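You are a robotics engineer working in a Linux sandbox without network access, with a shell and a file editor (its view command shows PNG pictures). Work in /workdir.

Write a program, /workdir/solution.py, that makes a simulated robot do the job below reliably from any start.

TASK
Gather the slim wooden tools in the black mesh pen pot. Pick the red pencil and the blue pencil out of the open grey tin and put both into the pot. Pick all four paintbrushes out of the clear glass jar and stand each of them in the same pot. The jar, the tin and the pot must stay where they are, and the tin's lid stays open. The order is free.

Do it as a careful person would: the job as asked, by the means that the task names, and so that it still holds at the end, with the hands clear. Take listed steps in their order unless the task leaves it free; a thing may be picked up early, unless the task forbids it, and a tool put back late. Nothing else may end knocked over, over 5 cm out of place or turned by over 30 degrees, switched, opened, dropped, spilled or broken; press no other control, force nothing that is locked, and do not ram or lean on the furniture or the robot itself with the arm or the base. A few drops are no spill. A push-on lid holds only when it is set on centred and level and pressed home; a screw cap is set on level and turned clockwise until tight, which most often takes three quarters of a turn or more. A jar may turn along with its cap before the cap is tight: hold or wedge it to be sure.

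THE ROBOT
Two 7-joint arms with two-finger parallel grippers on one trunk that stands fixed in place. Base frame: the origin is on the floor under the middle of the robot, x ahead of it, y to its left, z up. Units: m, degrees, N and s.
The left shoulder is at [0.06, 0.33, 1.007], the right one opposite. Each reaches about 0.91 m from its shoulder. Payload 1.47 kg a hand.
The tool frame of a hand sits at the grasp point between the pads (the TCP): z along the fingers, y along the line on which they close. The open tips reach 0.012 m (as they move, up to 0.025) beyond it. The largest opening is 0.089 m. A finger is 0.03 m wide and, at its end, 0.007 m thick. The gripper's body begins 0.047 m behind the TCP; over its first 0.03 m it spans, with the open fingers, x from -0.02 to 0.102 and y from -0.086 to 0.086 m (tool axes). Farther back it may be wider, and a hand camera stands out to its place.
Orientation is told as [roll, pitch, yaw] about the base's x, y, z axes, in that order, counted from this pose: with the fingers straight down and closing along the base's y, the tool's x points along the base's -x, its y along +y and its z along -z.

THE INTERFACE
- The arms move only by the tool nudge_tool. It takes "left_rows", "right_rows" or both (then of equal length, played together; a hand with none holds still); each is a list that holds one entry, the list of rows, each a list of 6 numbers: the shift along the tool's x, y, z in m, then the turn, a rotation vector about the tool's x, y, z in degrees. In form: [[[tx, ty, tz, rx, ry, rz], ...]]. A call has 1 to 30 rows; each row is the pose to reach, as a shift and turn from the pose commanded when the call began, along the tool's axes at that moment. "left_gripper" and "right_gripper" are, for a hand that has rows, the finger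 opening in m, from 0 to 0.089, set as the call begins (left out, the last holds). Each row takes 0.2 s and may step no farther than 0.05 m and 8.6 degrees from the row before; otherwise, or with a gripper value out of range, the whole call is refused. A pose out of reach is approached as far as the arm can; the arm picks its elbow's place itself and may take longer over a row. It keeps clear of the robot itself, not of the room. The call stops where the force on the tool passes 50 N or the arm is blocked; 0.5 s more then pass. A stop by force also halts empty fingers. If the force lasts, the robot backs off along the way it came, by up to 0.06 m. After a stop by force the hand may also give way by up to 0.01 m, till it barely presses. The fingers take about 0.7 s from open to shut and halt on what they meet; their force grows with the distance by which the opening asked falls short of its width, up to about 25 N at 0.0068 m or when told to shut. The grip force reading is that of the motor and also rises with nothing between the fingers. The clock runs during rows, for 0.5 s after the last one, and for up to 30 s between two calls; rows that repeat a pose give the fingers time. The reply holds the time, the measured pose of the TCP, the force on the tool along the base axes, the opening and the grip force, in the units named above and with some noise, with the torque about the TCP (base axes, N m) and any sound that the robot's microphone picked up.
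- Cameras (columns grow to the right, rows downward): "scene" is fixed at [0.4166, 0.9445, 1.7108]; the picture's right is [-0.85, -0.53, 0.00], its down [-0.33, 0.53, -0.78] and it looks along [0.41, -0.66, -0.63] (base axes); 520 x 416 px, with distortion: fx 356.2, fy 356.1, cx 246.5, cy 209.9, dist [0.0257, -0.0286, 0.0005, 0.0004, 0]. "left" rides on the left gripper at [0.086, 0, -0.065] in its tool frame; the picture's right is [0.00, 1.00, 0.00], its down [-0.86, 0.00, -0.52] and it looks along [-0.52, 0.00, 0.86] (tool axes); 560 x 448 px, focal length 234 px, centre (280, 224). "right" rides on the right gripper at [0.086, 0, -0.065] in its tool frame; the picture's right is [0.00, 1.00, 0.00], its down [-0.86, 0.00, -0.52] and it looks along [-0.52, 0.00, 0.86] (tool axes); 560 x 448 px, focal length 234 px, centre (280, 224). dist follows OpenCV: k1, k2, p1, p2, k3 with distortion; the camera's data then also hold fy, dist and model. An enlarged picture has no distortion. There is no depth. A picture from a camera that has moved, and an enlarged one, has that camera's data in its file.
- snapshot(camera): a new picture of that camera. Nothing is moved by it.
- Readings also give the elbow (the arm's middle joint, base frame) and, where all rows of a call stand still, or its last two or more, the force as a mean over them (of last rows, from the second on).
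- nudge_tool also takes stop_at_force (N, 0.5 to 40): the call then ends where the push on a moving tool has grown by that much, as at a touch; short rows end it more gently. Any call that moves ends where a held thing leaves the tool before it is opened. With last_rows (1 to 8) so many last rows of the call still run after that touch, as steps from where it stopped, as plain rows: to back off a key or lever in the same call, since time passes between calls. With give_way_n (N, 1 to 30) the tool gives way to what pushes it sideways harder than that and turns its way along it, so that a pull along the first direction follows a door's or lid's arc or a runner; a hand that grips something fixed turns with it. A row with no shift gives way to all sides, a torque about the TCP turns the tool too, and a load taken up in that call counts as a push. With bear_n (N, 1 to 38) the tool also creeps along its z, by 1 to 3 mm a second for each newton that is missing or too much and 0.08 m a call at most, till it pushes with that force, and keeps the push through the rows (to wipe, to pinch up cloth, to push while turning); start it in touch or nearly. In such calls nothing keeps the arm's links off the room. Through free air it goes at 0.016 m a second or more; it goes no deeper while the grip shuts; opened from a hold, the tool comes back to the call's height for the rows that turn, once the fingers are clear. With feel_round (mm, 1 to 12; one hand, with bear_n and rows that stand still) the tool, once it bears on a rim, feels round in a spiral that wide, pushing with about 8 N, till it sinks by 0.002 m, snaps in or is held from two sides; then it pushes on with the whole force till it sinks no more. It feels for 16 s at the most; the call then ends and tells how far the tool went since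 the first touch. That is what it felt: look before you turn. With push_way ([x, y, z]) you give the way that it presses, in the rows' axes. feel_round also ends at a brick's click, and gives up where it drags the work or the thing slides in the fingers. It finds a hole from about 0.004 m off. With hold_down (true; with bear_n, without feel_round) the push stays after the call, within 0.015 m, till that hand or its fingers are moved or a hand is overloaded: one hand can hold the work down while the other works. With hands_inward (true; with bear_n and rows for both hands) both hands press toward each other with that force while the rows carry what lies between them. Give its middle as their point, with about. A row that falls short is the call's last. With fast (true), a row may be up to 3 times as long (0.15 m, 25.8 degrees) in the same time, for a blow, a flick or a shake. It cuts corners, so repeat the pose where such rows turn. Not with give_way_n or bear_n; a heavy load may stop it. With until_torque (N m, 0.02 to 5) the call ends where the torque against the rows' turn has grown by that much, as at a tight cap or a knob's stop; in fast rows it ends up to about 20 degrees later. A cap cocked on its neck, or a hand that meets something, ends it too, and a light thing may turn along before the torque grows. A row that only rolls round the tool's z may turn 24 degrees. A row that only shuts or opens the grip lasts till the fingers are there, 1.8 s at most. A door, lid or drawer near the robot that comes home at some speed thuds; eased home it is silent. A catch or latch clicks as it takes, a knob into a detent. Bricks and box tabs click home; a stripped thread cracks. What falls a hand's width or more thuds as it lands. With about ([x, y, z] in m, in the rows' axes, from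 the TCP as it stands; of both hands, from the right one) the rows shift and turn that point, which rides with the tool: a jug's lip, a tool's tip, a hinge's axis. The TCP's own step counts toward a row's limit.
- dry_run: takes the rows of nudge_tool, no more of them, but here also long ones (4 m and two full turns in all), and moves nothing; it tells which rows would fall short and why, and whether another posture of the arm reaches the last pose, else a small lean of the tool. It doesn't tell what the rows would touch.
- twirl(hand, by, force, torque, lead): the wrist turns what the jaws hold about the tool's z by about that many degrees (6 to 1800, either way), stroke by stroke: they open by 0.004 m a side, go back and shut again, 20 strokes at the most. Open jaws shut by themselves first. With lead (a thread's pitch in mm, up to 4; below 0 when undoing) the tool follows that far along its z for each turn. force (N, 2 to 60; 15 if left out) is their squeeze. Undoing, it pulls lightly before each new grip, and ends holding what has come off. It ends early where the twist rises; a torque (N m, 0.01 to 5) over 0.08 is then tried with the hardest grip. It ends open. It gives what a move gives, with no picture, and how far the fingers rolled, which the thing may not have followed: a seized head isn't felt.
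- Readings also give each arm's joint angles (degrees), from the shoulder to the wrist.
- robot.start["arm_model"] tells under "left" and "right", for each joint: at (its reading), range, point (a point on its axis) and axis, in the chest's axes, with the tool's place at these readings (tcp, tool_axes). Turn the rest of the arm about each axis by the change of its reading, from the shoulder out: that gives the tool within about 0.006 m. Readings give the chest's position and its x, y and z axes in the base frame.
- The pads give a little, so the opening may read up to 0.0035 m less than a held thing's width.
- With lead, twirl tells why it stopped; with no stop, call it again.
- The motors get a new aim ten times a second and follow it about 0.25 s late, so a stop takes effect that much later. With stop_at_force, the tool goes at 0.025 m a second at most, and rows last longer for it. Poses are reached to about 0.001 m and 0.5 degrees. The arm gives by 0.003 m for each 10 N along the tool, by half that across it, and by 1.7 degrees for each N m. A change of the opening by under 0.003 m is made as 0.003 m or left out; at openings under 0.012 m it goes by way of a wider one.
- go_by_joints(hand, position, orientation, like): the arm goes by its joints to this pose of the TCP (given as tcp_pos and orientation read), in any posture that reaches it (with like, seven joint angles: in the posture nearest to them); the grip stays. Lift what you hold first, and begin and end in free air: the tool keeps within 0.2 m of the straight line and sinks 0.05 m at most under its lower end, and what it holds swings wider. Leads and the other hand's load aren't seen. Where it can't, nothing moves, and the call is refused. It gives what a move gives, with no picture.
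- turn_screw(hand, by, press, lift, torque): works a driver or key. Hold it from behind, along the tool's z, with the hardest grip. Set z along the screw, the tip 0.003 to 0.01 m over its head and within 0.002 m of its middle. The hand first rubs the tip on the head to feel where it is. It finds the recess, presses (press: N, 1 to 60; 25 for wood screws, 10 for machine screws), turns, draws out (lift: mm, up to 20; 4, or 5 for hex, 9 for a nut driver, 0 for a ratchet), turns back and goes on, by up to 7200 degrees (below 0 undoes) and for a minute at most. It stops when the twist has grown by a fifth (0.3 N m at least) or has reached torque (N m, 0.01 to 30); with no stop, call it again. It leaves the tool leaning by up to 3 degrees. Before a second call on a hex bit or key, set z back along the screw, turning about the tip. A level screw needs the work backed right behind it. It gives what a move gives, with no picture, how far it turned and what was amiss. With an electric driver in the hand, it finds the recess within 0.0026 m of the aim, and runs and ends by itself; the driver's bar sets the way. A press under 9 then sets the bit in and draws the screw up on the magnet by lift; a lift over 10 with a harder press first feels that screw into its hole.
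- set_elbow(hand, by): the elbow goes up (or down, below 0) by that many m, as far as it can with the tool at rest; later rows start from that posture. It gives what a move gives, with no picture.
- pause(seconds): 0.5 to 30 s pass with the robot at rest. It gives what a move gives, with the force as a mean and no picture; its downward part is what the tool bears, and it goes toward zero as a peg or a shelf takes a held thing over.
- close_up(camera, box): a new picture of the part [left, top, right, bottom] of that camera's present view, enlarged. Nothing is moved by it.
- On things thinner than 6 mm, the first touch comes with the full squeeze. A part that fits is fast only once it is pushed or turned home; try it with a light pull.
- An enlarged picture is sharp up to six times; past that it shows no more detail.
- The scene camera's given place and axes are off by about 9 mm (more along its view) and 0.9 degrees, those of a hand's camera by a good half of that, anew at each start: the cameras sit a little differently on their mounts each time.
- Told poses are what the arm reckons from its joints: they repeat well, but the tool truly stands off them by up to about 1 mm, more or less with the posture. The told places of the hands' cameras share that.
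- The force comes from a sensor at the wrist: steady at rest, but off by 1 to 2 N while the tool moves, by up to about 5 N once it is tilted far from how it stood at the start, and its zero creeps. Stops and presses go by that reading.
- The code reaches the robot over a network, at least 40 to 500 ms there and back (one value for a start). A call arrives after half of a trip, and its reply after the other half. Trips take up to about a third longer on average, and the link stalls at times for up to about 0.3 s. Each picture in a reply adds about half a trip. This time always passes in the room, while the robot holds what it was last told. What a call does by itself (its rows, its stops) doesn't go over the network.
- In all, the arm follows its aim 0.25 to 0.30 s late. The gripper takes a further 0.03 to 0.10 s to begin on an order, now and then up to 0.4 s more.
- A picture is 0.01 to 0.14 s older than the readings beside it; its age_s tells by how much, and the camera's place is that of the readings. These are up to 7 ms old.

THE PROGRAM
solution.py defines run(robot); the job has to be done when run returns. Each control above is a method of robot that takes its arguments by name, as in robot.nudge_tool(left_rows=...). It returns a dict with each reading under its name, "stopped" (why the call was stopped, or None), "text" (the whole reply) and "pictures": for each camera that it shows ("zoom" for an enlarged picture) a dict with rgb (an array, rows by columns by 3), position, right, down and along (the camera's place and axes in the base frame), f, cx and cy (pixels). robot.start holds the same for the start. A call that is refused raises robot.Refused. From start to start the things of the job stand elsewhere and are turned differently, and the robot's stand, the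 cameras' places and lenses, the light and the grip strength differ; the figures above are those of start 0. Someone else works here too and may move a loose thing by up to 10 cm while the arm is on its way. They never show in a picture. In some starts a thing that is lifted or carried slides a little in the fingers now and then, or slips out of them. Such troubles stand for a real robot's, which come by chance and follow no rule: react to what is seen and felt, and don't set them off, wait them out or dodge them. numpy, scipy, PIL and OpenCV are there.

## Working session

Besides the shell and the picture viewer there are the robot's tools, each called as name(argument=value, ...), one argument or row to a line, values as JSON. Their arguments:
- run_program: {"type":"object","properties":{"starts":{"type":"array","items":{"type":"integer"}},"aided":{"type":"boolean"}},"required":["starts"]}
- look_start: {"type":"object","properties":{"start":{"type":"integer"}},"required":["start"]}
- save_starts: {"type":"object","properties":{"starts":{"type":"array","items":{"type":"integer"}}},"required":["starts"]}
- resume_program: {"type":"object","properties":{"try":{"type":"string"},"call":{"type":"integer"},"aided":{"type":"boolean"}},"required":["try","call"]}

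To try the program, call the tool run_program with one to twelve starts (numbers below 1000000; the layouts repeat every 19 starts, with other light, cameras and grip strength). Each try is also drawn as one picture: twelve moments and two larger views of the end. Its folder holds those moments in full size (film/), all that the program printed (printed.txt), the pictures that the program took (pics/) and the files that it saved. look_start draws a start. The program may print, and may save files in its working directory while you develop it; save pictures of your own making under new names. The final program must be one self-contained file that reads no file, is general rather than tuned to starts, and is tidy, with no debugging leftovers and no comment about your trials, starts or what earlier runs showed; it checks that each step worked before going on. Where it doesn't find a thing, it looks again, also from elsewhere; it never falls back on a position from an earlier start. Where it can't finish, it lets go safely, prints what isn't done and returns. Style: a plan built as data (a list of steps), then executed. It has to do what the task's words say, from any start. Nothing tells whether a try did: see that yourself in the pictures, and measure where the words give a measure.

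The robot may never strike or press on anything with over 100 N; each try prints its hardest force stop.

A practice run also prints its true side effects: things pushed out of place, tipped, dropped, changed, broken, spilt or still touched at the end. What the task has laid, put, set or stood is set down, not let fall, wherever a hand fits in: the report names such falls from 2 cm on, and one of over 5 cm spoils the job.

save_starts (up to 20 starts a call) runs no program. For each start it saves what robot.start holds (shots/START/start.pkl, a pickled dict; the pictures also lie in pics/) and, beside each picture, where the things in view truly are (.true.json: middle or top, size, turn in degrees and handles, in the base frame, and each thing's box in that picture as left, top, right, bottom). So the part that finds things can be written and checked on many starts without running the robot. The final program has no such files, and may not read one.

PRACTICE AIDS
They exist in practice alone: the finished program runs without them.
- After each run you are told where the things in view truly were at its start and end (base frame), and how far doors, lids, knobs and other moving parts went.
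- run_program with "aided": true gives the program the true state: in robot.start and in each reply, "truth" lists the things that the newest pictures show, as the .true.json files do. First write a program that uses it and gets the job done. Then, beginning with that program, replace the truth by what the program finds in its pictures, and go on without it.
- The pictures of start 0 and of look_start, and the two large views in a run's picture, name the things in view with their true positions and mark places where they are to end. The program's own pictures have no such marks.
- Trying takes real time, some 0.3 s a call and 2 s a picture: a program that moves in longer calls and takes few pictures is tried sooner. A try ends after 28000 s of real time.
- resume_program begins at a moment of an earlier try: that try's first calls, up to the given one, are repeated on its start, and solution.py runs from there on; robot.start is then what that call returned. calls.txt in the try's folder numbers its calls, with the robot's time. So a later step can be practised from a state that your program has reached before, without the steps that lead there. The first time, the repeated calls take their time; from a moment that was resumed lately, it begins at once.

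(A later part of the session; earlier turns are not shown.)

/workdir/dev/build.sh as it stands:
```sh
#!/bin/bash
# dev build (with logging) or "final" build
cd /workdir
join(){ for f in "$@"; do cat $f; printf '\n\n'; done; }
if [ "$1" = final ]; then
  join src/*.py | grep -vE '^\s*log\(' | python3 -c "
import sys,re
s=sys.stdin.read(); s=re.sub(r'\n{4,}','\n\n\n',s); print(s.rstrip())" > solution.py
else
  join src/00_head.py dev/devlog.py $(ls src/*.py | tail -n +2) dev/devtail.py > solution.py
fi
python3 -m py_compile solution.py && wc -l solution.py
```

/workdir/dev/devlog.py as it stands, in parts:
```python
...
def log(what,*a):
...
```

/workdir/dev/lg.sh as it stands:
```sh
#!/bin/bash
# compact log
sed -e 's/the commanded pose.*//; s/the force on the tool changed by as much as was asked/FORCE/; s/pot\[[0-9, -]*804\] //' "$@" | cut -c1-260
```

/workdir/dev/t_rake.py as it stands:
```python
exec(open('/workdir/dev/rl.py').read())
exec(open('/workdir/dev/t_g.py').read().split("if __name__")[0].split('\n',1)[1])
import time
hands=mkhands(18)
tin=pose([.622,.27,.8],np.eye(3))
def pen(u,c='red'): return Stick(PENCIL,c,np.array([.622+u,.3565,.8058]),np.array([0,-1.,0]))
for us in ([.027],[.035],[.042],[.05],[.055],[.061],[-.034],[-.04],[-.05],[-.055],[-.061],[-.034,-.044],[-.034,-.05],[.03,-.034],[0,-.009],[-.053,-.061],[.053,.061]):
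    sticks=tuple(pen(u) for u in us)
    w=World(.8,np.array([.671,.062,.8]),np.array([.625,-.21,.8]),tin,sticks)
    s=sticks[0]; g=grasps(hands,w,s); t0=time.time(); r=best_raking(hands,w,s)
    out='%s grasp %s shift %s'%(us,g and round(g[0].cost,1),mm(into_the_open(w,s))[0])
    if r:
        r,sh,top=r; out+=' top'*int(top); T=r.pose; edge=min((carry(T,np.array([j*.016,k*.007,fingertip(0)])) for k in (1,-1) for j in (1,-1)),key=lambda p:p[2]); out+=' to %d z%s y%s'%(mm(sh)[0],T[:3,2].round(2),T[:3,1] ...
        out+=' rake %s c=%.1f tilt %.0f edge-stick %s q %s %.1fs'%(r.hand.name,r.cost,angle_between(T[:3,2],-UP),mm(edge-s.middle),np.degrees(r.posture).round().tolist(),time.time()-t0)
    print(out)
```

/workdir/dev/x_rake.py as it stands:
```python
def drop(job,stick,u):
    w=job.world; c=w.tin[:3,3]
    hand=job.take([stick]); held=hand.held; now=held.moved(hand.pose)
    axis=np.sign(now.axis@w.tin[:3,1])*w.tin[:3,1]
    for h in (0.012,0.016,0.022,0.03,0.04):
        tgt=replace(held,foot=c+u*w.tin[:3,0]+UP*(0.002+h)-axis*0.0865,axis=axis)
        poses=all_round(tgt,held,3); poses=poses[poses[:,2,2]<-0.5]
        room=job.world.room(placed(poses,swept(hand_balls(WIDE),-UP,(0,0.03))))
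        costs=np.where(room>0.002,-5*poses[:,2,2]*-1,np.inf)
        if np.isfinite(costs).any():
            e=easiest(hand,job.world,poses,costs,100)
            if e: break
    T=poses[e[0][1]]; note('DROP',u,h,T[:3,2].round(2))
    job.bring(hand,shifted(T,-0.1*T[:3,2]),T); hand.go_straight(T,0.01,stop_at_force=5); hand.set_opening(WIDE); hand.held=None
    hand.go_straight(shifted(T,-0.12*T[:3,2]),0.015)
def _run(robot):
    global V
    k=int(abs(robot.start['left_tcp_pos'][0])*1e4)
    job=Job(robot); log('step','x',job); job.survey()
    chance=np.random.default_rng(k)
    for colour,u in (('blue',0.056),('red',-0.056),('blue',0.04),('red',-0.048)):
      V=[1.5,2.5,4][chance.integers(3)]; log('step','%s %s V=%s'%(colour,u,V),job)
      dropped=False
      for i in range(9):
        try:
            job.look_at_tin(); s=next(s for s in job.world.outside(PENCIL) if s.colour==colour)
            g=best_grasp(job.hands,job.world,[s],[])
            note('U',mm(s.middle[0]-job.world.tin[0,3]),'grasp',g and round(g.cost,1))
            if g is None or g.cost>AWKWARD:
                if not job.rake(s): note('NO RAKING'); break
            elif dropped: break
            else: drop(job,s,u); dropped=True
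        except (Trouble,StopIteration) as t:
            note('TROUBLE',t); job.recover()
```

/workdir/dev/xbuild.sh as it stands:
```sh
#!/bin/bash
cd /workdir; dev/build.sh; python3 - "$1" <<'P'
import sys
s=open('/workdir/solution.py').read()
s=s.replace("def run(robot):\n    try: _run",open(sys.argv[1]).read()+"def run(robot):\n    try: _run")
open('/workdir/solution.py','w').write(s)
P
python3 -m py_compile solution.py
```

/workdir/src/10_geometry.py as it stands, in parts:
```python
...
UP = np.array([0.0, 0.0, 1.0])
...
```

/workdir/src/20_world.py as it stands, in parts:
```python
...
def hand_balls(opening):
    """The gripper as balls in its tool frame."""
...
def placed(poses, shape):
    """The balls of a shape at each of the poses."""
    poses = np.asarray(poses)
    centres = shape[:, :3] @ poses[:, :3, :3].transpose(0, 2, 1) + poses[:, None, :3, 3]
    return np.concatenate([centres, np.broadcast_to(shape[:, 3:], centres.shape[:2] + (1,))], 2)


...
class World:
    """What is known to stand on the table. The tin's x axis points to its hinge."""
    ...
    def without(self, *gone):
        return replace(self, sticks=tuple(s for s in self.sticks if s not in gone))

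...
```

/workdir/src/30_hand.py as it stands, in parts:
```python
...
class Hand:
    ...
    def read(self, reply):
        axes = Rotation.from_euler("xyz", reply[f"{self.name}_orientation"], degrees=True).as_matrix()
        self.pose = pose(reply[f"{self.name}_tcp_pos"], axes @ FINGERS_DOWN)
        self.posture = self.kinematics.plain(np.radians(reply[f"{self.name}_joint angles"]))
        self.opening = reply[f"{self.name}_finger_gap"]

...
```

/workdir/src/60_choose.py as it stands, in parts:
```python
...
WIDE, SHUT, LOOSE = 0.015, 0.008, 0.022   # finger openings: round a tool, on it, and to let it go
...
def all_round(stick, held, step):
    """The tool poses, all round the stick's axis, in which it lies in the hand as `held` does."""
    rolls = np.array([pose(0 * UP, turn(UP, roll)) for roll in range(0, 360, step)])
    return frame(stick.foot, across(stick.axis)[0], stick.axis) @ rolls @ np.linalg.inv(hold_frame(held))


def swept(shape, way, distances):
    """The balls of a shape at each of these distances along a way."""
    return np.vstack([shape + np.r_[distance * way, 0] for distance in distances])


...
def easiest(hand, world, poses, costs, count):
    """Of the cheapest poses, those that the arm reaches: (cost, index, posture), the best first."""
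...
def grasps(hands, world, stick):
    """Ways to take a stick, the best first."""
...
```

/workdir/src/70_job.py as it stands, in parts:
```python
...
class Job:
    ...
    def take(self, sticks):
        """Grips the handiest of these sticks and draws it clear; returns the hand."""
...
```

run_program(
  starts=[0,1,2,3,4,6],
  aided=true,
)

```text
start 0: the program crashed; ended at 147 s after 61 calls; force stops 0; side effects: pencil is still touched; picture: runs/020_start0/film.png
truly, at the start (base frame, m): art brush middle [0.681, -0.28, 0.926], turned -72.0 degrees; pen pot top [0.579, -0.202, 0.804], turned 10.0 degrees; display stand middle [1.288, 0.561, 0.935], turned 101.0 degrees; art brush middle [0.692, -0.274, 0.926], turned -40.0 degrees; art brush middle [0.697, -0.257, 0.926], turned 7.0 degrees; art brush middle [0.69, -0.247, 0.924], turned 4.0 degrees; pencil middle [0.672, 0.22, 0.806], turned -90.0 degrees; pencil middle [0.638, 0.22, 0.806], turned -90.0 degrees; pen pot middle [0.579, -0.202, 0.849], turned 10.0 degrees; brush jar middle [0.675, -0.26, 0.875], turned -90.0 degrees
truly, at the end (base frame, m): art brush middle [0.681, -0.28, 0.926], turned -72.0 degrees; pen pot top [0.579, -0.202, 0.804], turned 10.0 degrees; display stand middle [1.288, 0.561, 0.935], turned 101.0 degrees; art brush middle [0.692, -0.274, 0.926], turned -40.0 degrees; art brush middle [0.697, -0.257, 0.926], turned 7.0 degrees; art brush middle [0.69, -0.247, 0.924], turned 4.0 degrees; pencil middle [0.67, 0.219, 0.886], turned -90.0 degrees; pencil middle [0.638, 0.22, 0.806], turned -90.0 degrees; cash tin lid middle [0.756, 0.22, 0.924], turned to 105.0 degrees (shut 0.0, open 105.0); cash tin middle [0.672, 0.22, 0.829], turned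 -90.0 degrees; smeared price tag middle [0.837, 0.365, 0.802], turned -81.0 degrees; holder strip middle [0.951, 0.025, 0.809], its own corners [[0.859, 0.126, 0.802], [0.999, -0.101, 0.813], [1.042, -0.074, 0.813], [0.902, 0.153, 0.802]], 100% lying open; plywood price tag middle [0.87, 0.48, 0.802], turned -97.0 degrees; pen pot middle [0.579, -0.202, 0.849], turned 10.0 degrees; sponge middle [1.06, 0.3, 0.816]; loose card panel middle [1.075, 0.195, 0.8], its own corners [[1.042, 0.215, 0.8], [1.067, 0.157, 0.8], [1.108, 0.174, 0.8], [1.083, 0.233, 0.8]], 100% lying open
truly, parts that move: cash tin lid turns from 0 (shut) to 105 (open) degrees: 105 at the start, 105 to 105 on the way, 105 at the end
Traceback (most recent call last):
  File "solution.py", line 1914, in run
    try: _run(Spy(robot))
         ~~~~^^^^^^^^^^^^
  File "solution.py", line 1910, in _run
    else: drop(job,s,u); dropped=True
          ~~~~^^^^^^^^^
  File "solution.py", line 1891, in drop
    T=poses[e[0][1]]; note('DROP',u,h,T[:3,2].round(2))
            ^
UnboundLocalError: cannot access local variable 'e' where it is not associated with a value

start 1: the program crashed; ended at 142 s after 59 calls; force stops 0; side effects: pencil is still touched; picture: runs/020_start1/film.png
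truly, at the start (base frame, m): art brush middle [0.631, -0.23, 0.926], turned -72.0 degrees; pen pot top [0.556, 0.093, 0.804], turned -180.0 degrees; display stand middle [1.253, 0.605, 0.935], turned -90.0 degrees; art brush middle [0.642, -0.224, 0.926], turned -40.0 degrees; art brush middle [0.647, -0.207, 0.926], turned 7.0 degrees; art brush middle [0.64, -0.197, 0.924], turned 4.0 degrees; pencil middle [0.622, 0.27, 0.806], turned -90.0 degrees; pencil middle [0.588, 0.27, 0.806], turned -90.0 degrees; brush jar middle [0.625, -0.21, 0.875], turned -90.0 degrees; pen pot middle [0.556, 0.093, 0.849], turned -180.0 degrees
truly, at the end (base frame, m): art brush middle [0.631, -0.23, 0.926], turned -72.0 degrees; pen pot top [0.556, 0.093, 0.804], turned -180.0 degrees; display stand middle [1.253, 0.605, 0.935], turned -90.0 degrees; art brush middle [0.642, -0.224, 0.926], turned -40.0 degrees; art brush middle [0.647, -0.207, 0.926], turned 7.0 degrees; art brush middle [0.64, -0.197, 0.924], turned 4.0 degrees; pencil middle [0.621, 0.27, 0.886], turned -90.0 degrees; pencil middle [0.588, 0.27, 0.806], turned -90.0 degrees; cash tin lid middle [0.706, 0.27, 0.924], turned to 105.0 degrees (shut 0.0, open 105.0); cash tin middle [0.622, 0.27, 0.829], turned -90.0 degrees; pen pot middle [0.556, 0.093, 0.849], turned -180.0 degrees; smeared price tag middle [0.787, 0.415, 0.802], turned -81.0 degrees; holder strip middle [0.901, 0.075, 0.809], its own corners [[0.809, 0.176, 0.802], [0.949, -0.051, 0.813], [0.992, -0.024, 0.813], [0.852, 0.203, 0.802]], 100% lying open; brush jar middle [0.625, -0.21, 0.875], turned -90.0 degrees; plywood price tag middle [0.82, 0.53, 0.802], turned -97.0 degrees; loose card panel middle [1.025, 0.245, 0.8], its own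 corners [[0.992, 0.265, 0.8], [1.017, 0.207, 0.8], [1.058, 0.224, 0.8], [1.033, 0.283, 0.8]], 100% lying open
truly, parts that move: cash tin lid turns from 0 (shut) to 105 (open) degrees: 105 at the start, 105 to 105 on the way, 105 at the end
Traceback (most recent call last):
  File "solution.py", line 1914, in run
    try: _run(Spy(robot))
         ~~~~^^^^^^^^^^^^
  File "solution.py", line 1910, in _run
    else: drop(job,s,u); dropped=True
          ~~~~^^^^^^^^^
  File "solution.py", line 1891, in drop
    T=poses[e[0][1]]; note('DROP',u,h,T[:3,2].round(2))
            ^
UnboundLocalError: cannot access local variable 'e' where it is not associated with a value

start 2: the program crashed; ended at 157 s after 60 calls; force stops 0; side effects: pencil is still touched; picture: runs/020_start2/film.png
truly, at the start (base frame, m): art brush middle [0.631, -0.18, 0.926], turned -72.0 degrees; pen pot top [0.664, 0.021, 0.804], turned 79.0 degrees; display stand middle [1.242, 0.699, 0.935], turned 88.0 degrees; art brush middle [0.642, -0.174, 0.926], turned -40.0 degrees; art brush middle [0.647, -0.157, 0.926], turned 7.0 degrees; art brush middle [0.64, -0.147, 0.924], turned 4.0 degrees; pencil middle [0.622, 0.32, 0.806], turned -90.0 degrees; pencil middle [0.588, 0.32, 0.806], turned -90.0 degrees; brush jar middle [0.625, -0.16, 0.875], turned -90.0 degrees
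truly, at the end (base frame, m): art brush middle [0.631, -0.18, 0.926], turned -72.0 degrees; pen pot top [0.664, 0.021, 0.804], turned 79.0 degrees; display stand middle [1.242, 0.699, 0.935], turned 88.0 degrees; art brush middle [0.642, -0.174, 0.926], turned -40.0 degrees; art brush middle [0.647, -0.157, 0.926], turned 7.0 degrees; art brush middle [0.64, -0.147, 0.924], turned 4.0 degrees; pencil middle [0.623, 0.319, 0.886], turned -90.0 degrees; pencil middle [0.589, 0.32, 0.806], turned -90.0 degrees; cash tin lid middle [0.707, 0.32, 0.924], turned to 105.0 degrees (shut 0.0, open 105.0); cash tin middle [0.623, 0.32, 0.829], turned -90.0 degrees; pen pot middle [0.664, 0.021, 0.849], turned 79.0 degrees; smeared price tag middle [0.787, 0.465, 0.802], turned -81.0 degrees; brush jar middle [0.625, -0.16, 0.875], turned -90.0 degrees; holder strip middle [0.901, 0.125, 0.809], its own corners [[0.809, 0.226, 0.802], [0.949, -0.001, 0.813], [0.992, 0.026, 0.813], [0.852, 0.253, 0.802]], 100% lying open; plywood price tag middle [0.82, 0.58, 0.802], turned -97.0 degrees; sponge middle [1.01, 0.4, 0.816]
truly, parts that move: cash tin lid turns from 0 (shut) to 105 (open) degrees: 105 at the start, 105 to 105 on the way, 105 at the end
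Traceback (most recent call last):
  File "solution.py", line 1914, in run
    try: _run(Spy(robot))
         ~~~~^^^^^^^^^^^^
  File "solution.py", line 1910, in _run
    else: drop(job,s,u); dropped=True
          ~~~~^^^^^^^^^
  File "solution.py", line 1891, in drop
    T=poses[e[0][1]]; note('DROP',u,h,T[:3,2].round(2))
            ^
UnboundLocalError: cannot access local variable 'e' where it is not associated with a value

start 3: the program crashed; ended at 172 s after 62 calls; force stops 0; side effects: pencil is still touched; picture: runs/020_start3/film.png
truly, at the start (base frame, m): art brush middle [0.681, -0.23, 0.926], turned -72.0 degrees; display stand middle [1.303, 0.605, 0.935], turned -90.0 degrees; art brush middle [0.692, -0.224, 0.926], turned -40.0 degrees; art brush middle [0.697, -0.207, 0.926], turned 7.0 degrees; art brush middle [0.69, -0.197, 0.924], turned 4.0 degrees; pencil middle [0.672, 0.27, 0.806], turned -90.0 degrees; pencil middle [0.638, 0.27, 0.806], turned -90.0 degrees; pen pot middle [0.647, 0.079, 0.849], turned 141.0 degrees; cash tin middle [0.672, 0.27, 0.829], turned -90.0 degrees
truly, at the end (base frame, m): art brush middle [0.681, -0.23, 0.926], turned -72.0 degrees; pen pot top [0.647, 0.079, 0.804], turned 141.0 degrees; display stand middle [1.303, 0.605, 0.935], turned -90.0 degrees; art brush middle [0.692, -0.224, 0.926], turned -40.0 degrees; art brush middle [0.697, -0.207, 0.926], turned 7.0 degrees; art brush middle [0.69, -0.197, 0.924], turned 4.0 degrees; pencil middle [0.671, 0.27, 0.885], turned -90.0 degrees; pencil middle [0.638, 0.27, 0.806], turned -90.0 degrees; cash tin lid middle [0.756, 0.27, 0.924], turned to 105.0 degrees (shut 0.0, open 105.0); cash tin middle [0.672,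 0.27, 0.829], turned -90.0 degrees; pen pot middle [0.647, 0.079, 0.849], turned 141.0 degrees; smeared price tag middle [0.837, 0.415, 0.802], turned -81.0 degrees; holder strip middle [0.951, 0.075, 0.809], its own corners [[0.859, 0.176, 0.802], [0.999, -0.051, 0.813], [1.042, -0.024, 0.813], [0.902, 0.203, 0.802]], 100% lying open; brush jar middle [0.675, -0.21, 0.875], turned -90.0 degrees; plywood price tag middle [0.87, 0.53, 0.802], turned -97.0 degrees; sponge middle [1.06, 0.35, 0.816]
truly, parts that move: cash tin lid turns from 0 (shut) to 105 (open) degrees: 105 at the start, 105 to 105 on the way, 105 at the end
Traceback (most recent call last):
  File "solution.py", line 1914, in run
    try: _run(Spy(robot))
         ~~~~^^^^^^^^^^^^
  File "solution.py", line 1910, in _run
    else: drop(job,s,u); dropped=True
          ~~~~^^^^^^^^^
  File "solution.py", line 1891, in drop
    T=poses[e[0][1]]; note('DROP',u,h,T[:3,2].round(2))
            ^
UnboundLocalError: cannot access local variable 'e' where it is not associated with a value

start 4: the program crashed; ended at 164 s after 60 calls; force stops 0; side effects: pencil is still touched; picture: runs/020_start4/film.png
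truly, at the start (base frame, m): art brush middle [0.581, -0.23, 0.926], turned -72.0 degrees; pen pot top [0.614, -0.044, 0.804], turned -52.0 degrees; display stand middle [1.203, 0.605, 0.935], turned -90.0 degrees; art brush middle [0.592, -0.224, 0.926], turned -40.0 degrees; art brush middle [0.597, -0.207, 0.926], turned 7.0 degrees; art brush middle [0.59, -0.197, 0.924], turned 4.0 degrees; pencil middle [0.572, 0.27, 0.806], turned -90.0 degrees; pencil middle [0.538, 0.27, 0.806], turned -90.0 degrees; cash tin lid middle [0.656, 0.27, 0.924], turned to 105.0 degrees (shut 0.0, open 105.0)
truly, at the end (base frame, m): art brush middle [0.581, -0.23, 0.926], turned -72.0 degrees; pen pot top [0.614, -0.044, 0.804], turned -52.0 degrees; display stand middle [1.203, 0.605, 0.935], turned -90.0 degrees; art brush middle [0.592, -0.224, 0.926], turned -40.0 degrees; art brush middle [0.597, -0.207, 0.926], turned 7.0 degrees; art brush middle [0.59, -0.197, 0.924], turned 4.0 degrees; pencil middle [0.573, 0.269, 0.886], turned -90.0 degrees; pencil middle [0.538, 0.27, 0.806], turned -90.0 degrees; cash tin lid middle [0.657, 0.27, 0.924], turned to 105.0 degrees (shut 0.0, open 105.0); cash tin middle [0.573, 0.27, 0.829], turned -90.0 degrees; smeared price tag middle [0.737, 0.415, 0.802], turned -81.0 degrees; pen pot middle [0.614, -0.044, 0.849], turned -52.0 degrees; brush jar middle [0.575, -0.21, 0.875], turned -90.0 degrees; holder strip middle [0.851, 0.075, 0.809], its own corners [[0.759, 0.176, 0.802], [0.899, -0.051, 0.813], [0.942, -0.024, 0.813], [0.802, 0.203, 0.802]], 100% lying open; plywood price tag middle [0.77, 0.53, 0.802], turned -97.0 degrees; sponge middle [0.96, 0.35, 0.816]
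truly, parts that move: cash tin lid turns from 0 (shut) to 105 (open) degrees: 105 at the start, 105 to 105 on the way, 105 at the end
Traceback (most recent call last):
  File "solution.py", line 1914, in run
    try: _run(Spy(robot))
         ~~~~^^^^^^^^^^^^
  File "solution.py", line 1910, in _run
    else: drop(job,s,u); dropped=True
          ~~~~^^^^^^^^^
  File "solution.py", line 1891, in drop
    T=poses[e[0][1]]; note('DROP',u,h,T[:3,2].round(2))
            ^
UnboundLocalError: cannot access local variable 'e' where it is not associated with a value

start 6: the program crashed; ended at 149 s after 61 calls; force stops 0; side effects: pencil is still touched; picture: runs/020_start6/film.png
truly, at the start (base frame, m): art brush middle [0.581, -0.28, 0.926], turned -72.0 degrees; pen pot top [0.546, -0.049, 0.804], turned -58.0 degrees; display stand middle [1.203, 0.555, 0.935], turned -90.0 degrees; art brush middle [0.592, -0.274, 0.926], turned -40.0 degrees; art brush middle [0.597, -0.257, 0.926], turned 7.0 degrees; art brush middle [0.59, -0.247, 0.924], turned 4.0 degrees; pencil middle [0.572, 0.22, 0.806], turned -90.0 degrees; pencil middle [0.538, 0.22, 0.806], turned -90.0 degrees; pen pot middle [0.546, -0.049, 0.849], turned -58.0 degrees; cash tin lid middle [0.656, 0.22, 0.924], turned to 105.0 degrees (shut 0.0, open 105.0); cash tin middle [0.572, 0.22, 0.829], turned -90.0 degrees
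truly, at the end (base frame, m): art brush middle [0.581, -0.28, 0.926], turned -72.0 degrees; pen pot top [0.546, -0.049, 0.804], turned -58.0 degrees; display stand middle [1.203, 0.555, 0.935], turned -90.0 degrees; art brush middle [0.592, -0.274, 0.926], turned -40.0 degrees; art brush middle [0.597, -0.257, 0.926], turned 7.0 degrees; art brush middle [0.59, -0.247, 0.924], turned 4.0 degrees; pencil middle [0.571, 0.22, 0.886], turned -90.0 degrees; pencil middle [0.538, 0.22, 0.806], turned -90.0 degrees; cash tin lid middle [0.656, 0.22, 0.924], turned to 105.0 degrees (shut 0.0, open 105.0); cash tin middle [0.572, 0.22, 0.829], turned -90.0 degrees; pen pot middle [0.546, -0.049, 0.849], turned -58.0 degrees; smeared price tag middle [0.737, 0.365, 0.802], turned -81.0 degrees; holder strip middle [0.851, 0.025, 0.809], its own corners [[0.759, 0.126, 0.802], [0.899, -0.101, 0.813], [0.942, -0.074, 0.813], [0.802, 0.153, 0.802]], 100% lying open; brush jar middle [0.575, -0.26, 0.875], turned -90.0 degrees; plywood price tag middle [0.77, 0.48, 0.802], turned -97.0 degrees; sponge middle [0.96, 0.3, 0.816]
truly, parts that move: cash tin lid turns from 0 (shut) to 105 (open) degrees: 105 at the start, 105 to 105 on the way, 105 at the end
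Traceback (most recent call last):
  File "solution.py", line 1914, in run
    try: _run(Spy(robot))
         ~~~~^^^^^^^^^^^^
  File "solution.py", line 1910, in _run
    else: drop(job,s,u); dropped=True
          ~~~~^^^^^^^^^
  File "solution.py", line 1891, in drop
    T=poses[e[0][1]]; note('DROP',u,h,T[:3,2].round(2))
            ^
UnboundLocalError: cannot access local variable 'e' where it is not associated with a value
```

```bash
cd /workdir; cat > dev/t_drop.py <<'P'
exec(open('/workdir/dev/t_rake.py').read().split('for us in')[0])
w=World(.8,np.array([.671,.062,.8]),np.array([.625,-.21,.8]),tin,(pen(0),))
g=grasps(hands,w,w.sticks[0])[0]; held=g.held; hand=g.hand; w=w.without(w.sticks[0]); c=tin[:3,3]
for u in (.056,.05,.045,.04,-.056,-.05,-.045):
  for h in (0.012,0.016,0.022,0.03,0.04,.05):
    axis=np.array([0,-1.,0]); tgt=replace(held,foot=c+u*w.tin[:3,0]+UP*(0.002+h)-axis*0.0865,axis=axis)
    poses=all_round(tgt,held,3); poses=poses[poses[:,2,2]<-0.5]
    room=w.room(placed(poses,swept(hand_balls(WIDE),-UP,(0,0.03))))
    costs=np.where(room>0.001,5*poses[:,2,2],np.inf)
    e=easiest(hand,w,poses,costs,100)
    if e: print(u,h,poses[e[0][1]][:3,2].round(2),room.max()); break
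  else: print(u,'none',room.max())
P
python3 dev/t_drop.py
```

```text
0.056 none 0.0026730481794737843
0.05 0.022 [ 0.71  0.   -0.71] 0.002985966398498245
0.045 0.012 [ 0.41  0.   -0.91] 0.005054109457153736
0.04 0.012 [ 0.36  0.   -0.93] 0.005562468197333251
-0.056 none -0.001375755862621274
-0.05 0.04 [-0.41  0.   -0.91] 0.0014686252550927298
-0.045 0.012 [-0.21  0.   -0.98] 0.00400214958832829
```

```bash
cd /workdir; python3 - <<'P'
s=open('dev/x_rake.py').read()
s=s.replace("for h in (0.012,0.016,0.022,0.03,0.04):","for h in (0.014,0.022,0.03,0.04):").replace("np.where(room>0.002,-5*poses[:,2,2]*-1,np.inf)","np.where(room>0.001,5*poses[:,2,2],np.inf)")
s=s.replace("    T=poses[e[0][1]];","    else: return drop2(job,hand,u*0.93)\n    T=poses[e[0][1]];")
s=s.replace("""def drop(job,stick,u):
    w=job.world; c=w.tin[:3,3]
    hand=job.take([stick]); held""","""def drop(job,stick,u): drop2(job,job.take([stick]),u)
def drop2(job,hand,u):
    w=job.world; c=w.tin[:3,3]
    held""")
s=s.replace("(('blue',0.056),('red',-0.056),('blue',0.04),('red',-0.048))","(('blue',0.05),('red',-0.05),('blue',0.04),('red',-0.045))")
s=s.replace("except (Trouble,StopIteration) as t:","except Exception as t:")
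open('dev/x_rake.py','w').write(s)
P
dev/xbuild.sh dev/x_rake.py
```

```text
1884 solution.py
```

run_program(
  starts=[0,1,4,2],
  aided=true,
)

```text
start 0: the program ran to its end; ended at 832 s after 320 calls; force stops 0; side effects: none; picture: runs/021_start0/film.png
truly, at the start (base frame, m): art brush middle [0.681, -0.28, 0.926], turned -72.0 degrees; pen pot top [0.579, -0.202, 0.804], turned 10.0 degrees; display stand middle [1.288, 0.561, 0.935], turned 101.0 degrees; art brush middle [0.692, -0.274, 0.926], turned -40.0 degrees; art brush middle [0.697, -0.257, 0.926], turned 7.0 degrees; art brush middle [0.69, -0.247, 0.924], turned 4.0 degrees; pencil middle [0.672, 0.22, 0.806], turned -90.0 degrees; pencil middle [0.638, 0.22, 0.806], turned -90.0 degrees; pen pot middle [0.579, -0.202, 0.849], turned 10.0 degrees; brush jar middle [0.675, -0.26, 0.875], turned -90.0 degrees
truly, at the end (base frame, m): art brush middle [0.681, -0.28, 0.926], turned -72.0 degrees; pen pot top [0.579, -0.202, 0.804], turned 10.0 degrees; display stand middle [1.288, 0.561, 0.935], turned 101.0 degrees; art brush middle [0.692, -0.274, 0.926], turned -40.0 degrees; art brush middle [0.697, -0.257, 0.926], turned 7.0 degrees; art brush middle [0.69, -0.247, 0.924], turned 4.0 degrees; pencil middle [0.733, 0.222, 0.806], turned -90.0 degrees; pencil middle [0.66, 0.217, 0.806], turned -88.0 degrees; cash tin lid middle [0.782, 0.221, 0.924], turned to 105.0 degrees (shut 0.0, open 105.0); cash tin middle [0.698, 0.218, 0.829], turned -88.0 degrees; smeared price tag middle [0.837, 0.365, 0.802], turned -81.0 degrees; pen pot middle [0.579, -0.202, 0.849], turned 10.0 degrees; brush jar middle [0.675, -0.26, 0.875], turned -90.0 degrees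; plywood price tag middle [0.87, 0.48, 0.802], turned -97.0 degrees
truly, parts that move: cash tin lid turns from 0 (shut) to 105 (open) degrees: 105 at the start, 105 to 105 on the way, 105 at the end

start 1: the program ran to its end; ended at 589 s after 226 calls; force stops 0; side effects: none; picture: runs/021_start1/film.png
truly, at the start (base frame, m): art brush middle [0.631, -0.23, 0.926], turned -72.0 degrees; pen pot top [0.556, 0.093, 0.804], turned -180.0 degrees; display stand middle [1.253, 0.605, 0.935], turned -90.0 degrees; art brush middle [0.642, -0.224, 0.926], turned -40.0 degrees; art brush middle [0.647, -0.207, 0.926], turned 7.0 degrees; art brush middle [0.64, -0.197, 0.924], turned 4.0 degrees; pencil middle [0.622, 0.27, 0.806], turned -90.0 degrees; pencil middle [0.588, 0.27, 0.806], turned -90.0 degrees; brush jar middle [0.625, -0.21, 0.875], turned -90.0 degrees; pen pot middle [0.556, 0.093, 0.849], turned -180.0 degrees
truly, at the end (base frame, m): pen pot top [0.556, 0.093, 0.804], turned -180.0 degrees; display stand middle [1.253, 0.605, 0.935], turned -90.0 degrees; pencil middle [0.635, 0.27, 0.806], turned -89.0 degrees; pencil middle [0.595, 0.27, 0.806], turned -90.0 degrees; cash tin lid middle [0.706, 0.27, 0.924], turned to 105.0 degrees (shut 0.0, open 105.0); cash tin middle [0.623, 0.27, 0.829], turned -90.0 degrees; pen pot middle [0.556, 0.093, 0.849], turned -180.0 degrees; brush jar middle [0.625, -0.21, 0.875], turned -90.0 degrees; smeared price tag middle [0.787, 0.415, 0.802], turned -81.0 degrees; holder strip middle [0.901, 0.075, 0.809], its own corners [[0.809, 0.176, 0.802], [0.949, -0.051, 0.813], [0.992, -0.024, 0.813], [0.852, 0.203, 0.802]], 100% lying open
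truly, parts that move: cash tin lid turns from 0 (shut) to 105 (open) degrees: 105 at the start, 105 to 105 on the way, 105 at the end

start 4: the program ran to its end; ended at 616 s after 210 calls; force stops 0; side effects: none; picture: runs/021_start4/film.png
truly, at the start (base frame, m): art brush middle [0.581, -0.23, 0.926], turned -72.0 degrees; pen pot top [0.614, -0.044, 0.804], turned -52.0 degrees; display stand middle [1.203, 0.605, 0.935], turned -90.0 degrees; art brush middle [0.592, -0.224, 0.926], turned -40.0 degrees; art brush middle [0.597, -0.207, 0.926], turned 7.0 degrees; art brush middle [0.59, -0.197, 0.924], turned 4.0 degrees; pencil middle [0.572, 0.27, 0.806], turned -90.0 degrees; pencil middle [0.538, 0.27, 0.806], turned -90.0 degrees; cash tin lid middle [0.656, 0.27, 0.924], turned to 105.0 degrees (shut 0.0, open 105.0)
truly, at the end (base frame, m): art brush middle [0.581, -0.23, 0.926], turned -72.0 degrees; pen pot top [0.614, -0.044, 0.804], turned -52.0 degrees; display stand middle [1.203, 0.605, 0.935], turned -90.0 degrees; art brush middle [0.592, -0.224, 0.926], turned -40.0 degrees; art brush middle [0.597, -0.207, 0.926], turned 7.0 degrees; art brush middle [0.59, -0.197, 0.924], turned 4.0 degrees; pencil middle [0.594, 0.273, 0.806], turned -94.0 degrees; pencil middle [0.558, 0.271, 0.806], turned -90.0 degrees; cash tin lid middle [0.666, 0.271, 0.924], turned to 105.0 degrees (shut 0.0, open 105.0); cash tin middle [0.582, 0.271, 0.829], turned -90.0 degrees; brush jar middle [0.575, -0.21, 0.875], turned -90.0 degrees; pen pot middle [0.614, -0.044, 0.849], turned -52.0 degrees; smeared price tag middle [0.737, 0.415, 0.802], turned -81.0 degrees; holder strip middle [0.851, 0.075, 0.809], its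 own corners [[0.759, 0.176, 0.802], [0.899, -0.051, 0.813], [0.942, -0.024, 0.813], [0.802, 0.203, 0.802]], 100% lying open
truly, parts that move: cash tin lid turns from 0 (shut) to 105 (open) degrees: 105 at the start, 105 to 105 on the way, 105 at the end

start 2: the program ran to its end; ended at 963 s after 318 calls; force stops 0; side effects: none; picture: runs/021_start2/film.png
truly, at the start (base frame, m): art brush middle [0.631, -0.18, 0.926], turned -72.0 degrees; pen pot top [0.664, 0.021, 0.804], turned 79.0 degrees; display stand middle [1.242, 0.699, 0.935], turned 88.0 degrees; art brush middle [0.642, -0.174, 0.926], turned -40.0 degrees; art brush middle [0.647, -0.157, 0.926], turned 7.0 degrees; art brush middle [0.64, -0.147, 0.924], turned 4.0 degrees; pencil middle [0.622, 0.32, 0.806], turned -90.0 degrees; pencil middle [0.588, 0.32, 0.806], turned -90.0 degrees; brush jar middle [0.625, -0.16, 0.875], turned -90.0 degrees
truly, at the end (base frame, m): art brush middle [0.631, -0.18, 0.926], turned -72.0 degrees; pen pot top [0.664, 0.021, 0.804], turned 79.0 degrees; display stand middle [1.242, 0.699, 0.935], turned 88.0 degrees; art brush middle [0.642, -0.174, 0.926], turned -40.0 degrees; art brush middle [0.647, -0.157, 0.926], turned 7.0 degrees; art brush middle [0.64, -0.147, 0.924], turned 4.0 degrees; pencil middle [0.663, 0.319, 0.806], turned -92.0 degrees; pencil middle [0.603, 0.319, 0.806], turned -92.0 degrees; cash tin lid middle [0.716, 0.319, 0.924], turned to 105.0 degrees (shut 0.0, open 105.0); cash tin middle [0.632, 0.32, 0.829], turned -90.0 degrees; brush jar middle [0.625, -0.16, 0.875], turned -90.0 degrees; pen pot middle [0.664, 0.021, 0.849], turned 79.0 degrees; smeared price tag middle [0.787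, 0.465, 0.802], turned -81.0 degrees; holder strip middle [0.901, 0.125, 0.809], its own corners [[0.809, 0.226, 0.802], [0.949, -0.001, 0.813], [0.992, 0.026, 0.813], [0.852, 0.253, 0.802]], 100% lying open
truly, parts that move: cash tin lid turns from 0 (shut) to 105 (open) degrees: 105 at the start, 105 to 105 on the way, 105 at the end
```

```bash
cd /workdir; cat > dev/rk.sh <<'P'
for d in "$@"; do echo "## $d"; grep -E '^==|^U |stroke|TROUBLE|DROP|NO RAK|refine_tin' $d/log.txt | sed -e 's/(real.*//; s/vessel refine_tin/tin/; s/ [0-9.]* pic.*//' | tr '\n' ' ' | sed 's/== /\n/g; s/  */ /g'; echo; done
P
bash dev/rk.sh runs/021_*
```

```text
## runs/021_start0

x 
blue 0.05 V=4 tin [675, 222, 799] U -4 grasp 2.6 DROP 0.05 0.014 [ 0.5 0.01 -0.87] tin [684, 220, 799] U 45 grasp None stroke 7 [-30, -1, 0] False 4 tin [686, 220, 799] U 45 grasp None stroke 7 [-30, -1, 0] False 4 tin [689, 220, 799] U 43 grasp None stroke 7 [-28, -1, 0] False 4 tin [693, 220, 799] U 36 grasp None stroke 3 [-32, -1, 0] False 4 tin [695, 221, 799] U 4 grasp 2.9 
red -0.05 V=4 tin [690, 219, 799] U -34 grasp 6.5 DROP -0.05 0.04 [-0.41 -0.01 -0.91] TROUBLE there is no clear way for the left hand tin [695, 220, 799] TROUBLE tin [694, 220, 799] TROUBLE tin [695, 220, 799] TROUBLE tin [694, 220, 799] TROUBLE tin [691, 219, 799] TROUBLE tin [695, 220, 799] TROUBLE tin [695, 220, 799] TROUBLE tin [696, 220, 799] TROUBLE 
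blue 0.04 V=2.5 tin [695, 220, 799] U 5 grasp 2.9 TROUBLE the blue pencil has been moved tin [695, 220, 799] U -3 grasp 3.6 DROP 0.04 0.014 [ 0.36 0.02 -0.93] tin [696, 220, 799] U 41 grasp None stroke 2 [-8, 0, 0] False 2.5 tin [702, 220, 799] U 30 grasp None NO RAKING 
red -0.045 V=2.5 tin [701, 220, 799] U 17 grasp 9.0 TROUBLE the fingers did not close on the red pencil alone tin [697, 219, 799] U 28 grasp None stroke 0 [-48, 0, 0] True 2.5 tin [697, 220, 799] U 10 grasp 4.4 DROP -0.045 0.014 [-0.21 -0.01 -0.98] tin [702, 220, 799] U -51 grasp None stroke 1 [16, 1, 0] True 2.5 tin [697, 219, 799] U -38 grasp 7.4 
## runs/021_start1

x 
blue 0.05 V=1.5 tin [622, 267, 801] U 0 grasp 2.6 DROP 0.05 0.022 [ 0.71 0. -0.71] TROUBLE there is no clear way for the left hand tin [622, 268, 801] TROUBLE tin [621, 268, 801] TROUBLE tin [623, 268, 801] TROUBLE tin [622, 267, 801] TROUBLE tin [622, 267, 801] TROUBLE tin [622, 268, 801] TROUBLE tin [623, 268, 801] TROUBLE tin [621, 267, 801] TROUBLE 
red -0.05 V=4 tin [622, 268, 801] U -35 grasp 6.7 TROUBLE the fingers did not close on the red pencil alone tin [622, 268, 801] U -34 grasp 12.0 NO RAKING 
blue 0.04 V=4 tin [622, 267, 801] U -20 grasp 11.1 stroke -2 [32, -1, 0] True 4 tin [622, 268, 801] U -3 grasp 2.6 DROP 0.04 0.014 [ 0.36 0. -0.93] tin [623, 268, 801] U 38 grasp None stroke -2 [-48, 0, 0] True 4 tin [622, 267, 801] U 13 grasp 5.7 
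red -0.045 V=2.5 tin [622, 267, 801] U -34 grasp 7.7 DROP -0.045 0.014 [-0.21 -0. -0.98] tin [622, 268, 801] U -46 grasp None stroke -2 [39, 0, 0] True 2.5 tin [622, 268, 801] U -27 grasp 5.6 
## runs/021_start2

x 
blue 0.05 V=1.5 tin [622, 319, 800] U 1 grasp 2.9 DROP 0.04650000000000001 0.014 [ 0.41 -0. -0.91] tin [624, 319, 800] U 48 grasp None stroke 5 [-33, 0, 0] False 1.5 tin [624, 319, 800] U 46 grasp None stroke 5 [-31, 0, 0] False 1.5 tin [625, 319, 800] U 43 grasp None stroke 0 [-28, 0, 0] False 1.5 tin [630, 320, 800] U 15 grasp 5.0 
red -0.05 V=1.5 tin [630, 320, 800] U -33 grasp 6.1 DROP -0.05 0.04 [-0.41 -0. -0.91] tin [627, 319, 800] U -49 grasp None stroke 0 [13, 0, 0] True 1.5 tin [627, 319, 800] U -43 grasp None stroke 6 [34, 0, 0] False 1.5 tin [628, 319, 800] U -43 grasp None stroke 5 [34, 0, 0] False 1.5 tin [627, 319, 800] U -43 grasp None stroke 5 [34, 0, 0] False 1.5 tin [627, 319, 800] U -43 grasp None stroke 1 [34, 0, 0] False 1.5 tin [627, 319, 800] U -7 grasp 4.0 
blue 0.04 V=2.5 tin [627, 319, 800] U 15 grasp 6.4 DROP 0.04 0.014 [ 0.36 -0. -0.93] tin [627, 319, 800] U 43 grasp None stroke -1 [-30, 0, 0] False 2.5 tin [631, 320, 800] U 12 grasp 6.6 
red -0.045 V=4 tin [631, 320, 800] U -7 grasp 4.3 TROUBLE the fingers did not close on the red pencil alone tin [632, 320, 800] U 2 grasp 2.9 DROP -0.045 0.014 [-0.21 0. -0.98] tin [632, 320, 800] U -45 grasp None stroke -2 [39, -1, 0] True 4 tin [631, 320, 800] U -28 grasp 4.8 
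## runs/021_start4

x 
blue 0.05 V=1.5 tin [572, 269, 800] U 1 grasp 2.7 DROP 0.04650000000000001 0.014 [ 0.41 0. -0.91] tin [575, 269, 800] U 48 grasp None stroke 1 [-22, 0, 0] False 1.5 tin [580, 270, 800] U 21 grasp 7.8 
red -0.05 V=1.5 tin [580, 270, 800] U -33 grasp 6.0 DROP -0.05 0.04 [-0.41 -0.01 -0.91] tin [577, 270, 800] U -50 grasp None stroke -1 [31, 0, 0] True 1.5 tin [577, 270, 800] U -37 grasp 7.0 
blue 0.04 V=1.5 tin [577, 270, 800] U 21 grasp 7.9 DROP 0.04 0.014 [ 0.36 0. -0.93] tin [577, 270, 800] U 41 grasp None stroke 1 [-27, 0, 0] False 1.5 tin [582, 272, 800] U 13 grasp 4.9 
red -0.045 V=4 tin [582, 272, 800] U -37 grasp 7.3 DROP -0.045 0.014 [-0.21 -0. -0.98] tin [581, 271, 800] U -45 grasp None stroke -1 [44, 0, 0] True 4 tin [581, 271, 800] U -21 grasp 3.7 
```

```bash
cd /workdir; for r in 0 2; do n=$(grep -n 'did not close' runs/021_start$r/log.txt | tail -1 | cut -d: -f1); sed -n "$((n-22)),$((n+16))p" runs/021_start$r/log.txt | sed 's/brush\[[^ ]* [^ ]* [^ ]* //g' | dev/lg.sh | cut -c1-210 | grep -v ELBOW; echo; done
```

```text
      truth pencil[731, 222, 806]18 pencil[719, 225, 806]18 tin[698, 219, 829]0 pot[579, -202, 849]0 jar[675, -260, 875]0
U 30 grasp None
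NO RAKING
== red -0.045 V=2.5 (real 738 s, pic 83)
    play l t=627.8 [595, 261, 1011] miss 0.4 0.1 gap 0.0 F [0.2, -0.7, 0.3] [-22, -7, 28, 128, 16, 30, 34]  
    play l t=632.1 [616, 145, 1011] miss 0.3 0.2 gap 0.0 F [0.3, -0.2, 0.4] [-8, 14, 40, 101, -42, 61, 30]  
  vessel refine_tin [701, 220, 799] 0.59 pic 86
  seen in tin red pencil 0.89 foot[720, 312, 804] mid[719, 225, 804] lean 90 to -91
  seen in tin blue pencil 0.73 foot[727, 309, 804] mid[732, 223, 804] lean 90 to -87
      truth pencil[731, 222, 806]18 pencil[719, 225, 806]18 tin[698, 219, 829]0 pot[579, -202, 849]0 jar[675, -260, 875]0
U 17 grasp 9.0
  grasp left c=9.0 at [715, 172, 827] head -1 down 82 q=[11, 43, 4, 81, -6, 49, -73] | grip 140.0 slant 0.0 way 1 depth 3.8 | red pencil 0.89 foot[720, 312, 804] mid[719, 225, 804] lean 90 to -91 (real 757)
    play l t=645.6 [697, 173, 957] miss 0.7 0.3 gap 0.0 F [0.1, 0.0, 0.4] [-16, 40, 46, 76, -33, 69, -59]  
    play l t=646.8 [697, 172, 957] miss 0.3 0.2 gap 0.0 F [-0.1, -0.6, 0.7] [-4, 34, 27, 77, -19, 65, -66]  
  aim 1.00 side -0.0 along 0.0 pic 87
    play l t=649.1 [708, 172, 877] miss 0.5 0.2 gap 0.0148 F [0.0, -0.3, 0.2] [-4, 40, 25, 80, -22, 56, -65]  
  aim 1.00 side 0.2 along 0.0 pic 88
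    play l t=652.2 [714, 172, 833] miss 0.6 0.2 gap 0.0148 F [0.0, 0.2, 0.3] [-3, 44, 24, 81, -23, 51, -64]  
    play l t=654.2 [714, 172, 831] miss 8.6 0.2 gap 0.0148 F [0.0, -0.3, 1.0] [-3, 45, 24, 81, -23, 51, -64] stopped in row 7 (left hand): FORCE; 
    play l t=655.2 [714, 172, 831] miss 0.4 0.0 gap 0.0148 F [-0.8, 0.1, 2.5] [-3, 45, 24, 81, -23, 51, -64]  
    play l t=657.0 [715, 172, 833] miss 2.2 0.2 gap 0.0 F [-0.5, 0.1, 4.6] [-3, 45, 24, 80, -23, 51, -64]  
TROUBLE the fingers did not close on the red pencil alone
    play l t=659.5 [715, 172, 833] miss 1.6 0.1 gap 0.0219 F [0.1, 0.1, 0.3] [-3, 45, 24, 80, -23, 52, -64]  
    play l t=663.7 [702, 172, 920] miss 1.3 0.1 gap 0.0219 F [0.1, -0.2, 0.3] [-4, 36, 26, 79, -20, 60, -66]  
    play l t=668.8 [647, 321, 1010] miss 1.1 0.3 gap 0.0219 F [0.4, 0.6, -0.3] [-23, 12, 17, 102, 28, 56, -21]  
    play l t=673.0 [588, 217, 1011] miss 1.3 0.2 gap 0.0219 F [0.2, 0.1, 0.2] [-12, -6, 25, 128, -5, 29, -42]  
  vessel refine_tin [697, 219, 799] 0.57 pic 91
  seen in tin blue pencil 0.86 foot[732, 308, 804] mid[733, 222, 804] lean 90 to -89
  seen in tin red pencil 0.93 foot[725, 311, 804] mid[725, 225, 804] lean 90 to -90
      truth pencil[733, 222, 806]36 pencil[725, 225, 806]126 tin[699, 219, 829]0 pot[579, -202, 849]0 jar[675, -260, 875]0
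U 28 grasp None
  raking left 2.4 [727, 227, 834] [9.0, 42.0, 4.0, 82.0, -22.0, 49.0, -153.0]
    play r t=680.1 [420, -450, 1170] miss 0.3 0.2 gap 0.0887 F [0.1, 0.6, 0.5] [18, -23, -34, 104, 2, 92, -74]  
    play r t=681.0 [420, -450, 1170] miss 0.4 0.2 gap 0.0887 F [0.3, 0.4, 0.4] [18, -23, -34, 104, 2, 92, -74]  
    play l t=685.9 [684, 204, 994] miss 1.0 0.3 gap 0.0219 F [-0.2, 0.1, 0.1] [-5, 29, 29, 80, -30, 70, -150]  
    play l t=687.1 [700, 202, 959] miss 0.3 0.2 gap 0.0219 F [0.6, 0.0, 0.5] [-4, 33, 28, 79, -32, 67, -148]  
    play l t=689.0 [700, 202, 959] miss 0.2 0.1 gap 0.0 F [0.4, -0.2, 0.3] [-4, 33, 28, 79, -32, 67, -148]  
    play l t=694.5 [725, 224, 846] miss 0.6 0.2 gap 0.0 F [0.1, -0.2, 0.5] [-4, 43, 24, 81, -37, 55, -146]  

  vessel refine_tin [631, 320, 800] 0.66 pic 69
  seen in tin blue pencil 1.00 foot[648, 404, 806] mid[644, 318, 806] lean 90 to -93
  seen in tin red pencil 0.91 foot[625, 405, 806] mid[624, 318, 806] lean 90 to -91
      truth pencil[643, 319, 806]144 pencil[623, 319, 806]180 tin[632, 320, 829]0 jar[625, -160, 875]0 pot[664, 21, 849]0
U 12 grasp 6.6
== red -0.045 V=4 (real 857 s, pic 69)
    play l t=798.5 [537, 382, 1013] miss 0.8 0.1 gap 0.0 F [-0.6, 0.1, 0.4] [-23, -15, 10, 133, 32, 43, -6]  
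    play l t=802.8 [534, 261, 1013] miss 0.5 0.2 gap 0.0 F [-0.4, -0.2, 1.0] [-20, -18, 32, 134, -14, 38, -8]  
  vessel refine_tin [631, 320, 800] 0.65 pic 72
  seen in tin blue pencil 1.00 foot[648, 404, 806] mid[644, 318, 806] lean 90 to -93
  seen in tin red pencil 0.91 foot[625, 405, 806] mid[624, 318, 806] lean 90 to -91
      truth pencil[643, 319, 806]144 pencil[623, 319, 806]180 tin[632, 320, 829]0 jar[625, -160, 875]0 pot[664, 21, 849]0
U -7 grasp 4.3
  grasp left c=4.3 at [623, 289, 827] head 0 down 90 q=[1, 27, 3, 104, -2, 48, -86] | grip 116.0 slant 0.0 way 1 depth 3.8 | red pencil 0.91 foot[625, 405, 806] mid[624, 318, 806] lean 90 to -91 (real 878)
    play l t=815.8 [624, 289, 957] miss 0.5 0.1 gap 0.0 F [-0.5, 0.0, 0.7] [-13, 20, 21, 94, -7, 67, -82]  
  aim 0.91 side 0.1 along 0.0 pic 73
    play l t=817.9 [624, 289, 877] miss 0.4 0.1 gap 0.0147 F [-0.6, 0.1, 0.6] [-13, 24, 20, 101, -10, 56, -81]  
  aim 0.92 side -0.1 along 0.0 pic 74
    play l t=821.1 [624, 289, 832] miss 0.2 0.1 gap 0.0147 F [-0.6, -0.3, 0.7] [-12, 28, 19, 104, -11, 50, -79]  
    play l t=822.7 [624, 289, 832] miss 9.9 0.2 gap 0.0147 F [-0.6, -0.2, 1.0] [-12, 28, 19, 104, -11, 50, -79] stopped in row 5 (left hand): FORCE; 
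    play l t=823.8 [623, 290, 831] miss 1.2 0.1 gap 0.0147 F [-0.5, -0.1, 0.5] [-12, 28, 19, 104, -11, 50, -80]  
    play l t=825.7 [624, 289, 834] miss 2.1 0.2 gap 0.0 F [-1.2, 0.3, 4.5] [-12, 28, 19, 104, -11, 50, -79]  
TROUBLE the fingers did not close on the red pencil alone
    play l t=827.6 [624, 289, 833] miss 1.0 0.3 gap 0.0221 F [0.3, 0.1, 3.1] [-12, 28, 19, 104, -11, 50, -79]  
    play l t=831.9 [623, 289, 922] miss 1.0 0.1 gap 0.0221 F [-0.5, -0.1, 0.4] [-13, 21, 20, 98, -8, 62, -82]  
    play l t=836.9 [538, 335, 1088] miss 0.7 0.2 gap 0.0221 F [-0.4, -0.1, 0.6] [-16, -20, 12, 126, 11, 49, 22]  
    play l t=838.6 [521, 345, 1013] miss 0.9 0.2 gap 0.0221 F [-0.5, 0.4, 0.7] [-16, -22, 12, 142, 19, 32, 30]  
    play l t=843.5 [582, 269, 1030] miss 0.6 0.3 gap 0.0221 F [-0.6, 0.0, 0.8] [-6, 0, 17, 110, -14, 58, -36]  
  vessel refine_tin [632, 320, 800] 0.67 pic 77
  seen in tin red pencil 1.00 foot[635, 405, 806] mid[633, 318, 806] lean 90 to -91
  seen in tin blue pencil 0.92 foot[668, 403, 806] mid[664, 317, 806] lean 90 to -93
      truth pencil[663, 318, 806]54 pencil[633, 319, 806]36 tin[632, 320, 829]0 jar[625, -160, 875]0 pot[664, 21, 849]0
U 2 grasp 2.9
  grasp left c=3.2 at [632, 265, 827] head 0 down 90 q=[3, 29, 4, 101, -2, 50, -83] | grip 140.0 slant 0.0 way 1 depth 3.8 | red pencil 1.00 foot[635, 405, 806] mid[633, 318, 806] lean 90 to -91 (real 931)
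    play l t=855.1 [632, 264, 957] miss 0.5 0.1 gap 0.0221 F [-0.6, 0.0, 0.6] [-6, 22, 16, 91, -6, 68, -81]  
  aim 1.00 side -1.8 along 0.0 pic 78
    play l t=857.5 [632, 265, 877] miss 0.7 0.1 gap 0.0147 F [-0.8, 0.0, 0.5] [-6, 26, 15, 99, -8, 56, -80]  
  aim 1.00 side -0.9 along 0.0 pic 79
    play l t=860.7 [633, 265, 832] miss 0.6 0.1 gap 0.0147 F [-0.3, 0.2, 0.6] [-6, 30, 14, 101, -9, 51, -79]  
```

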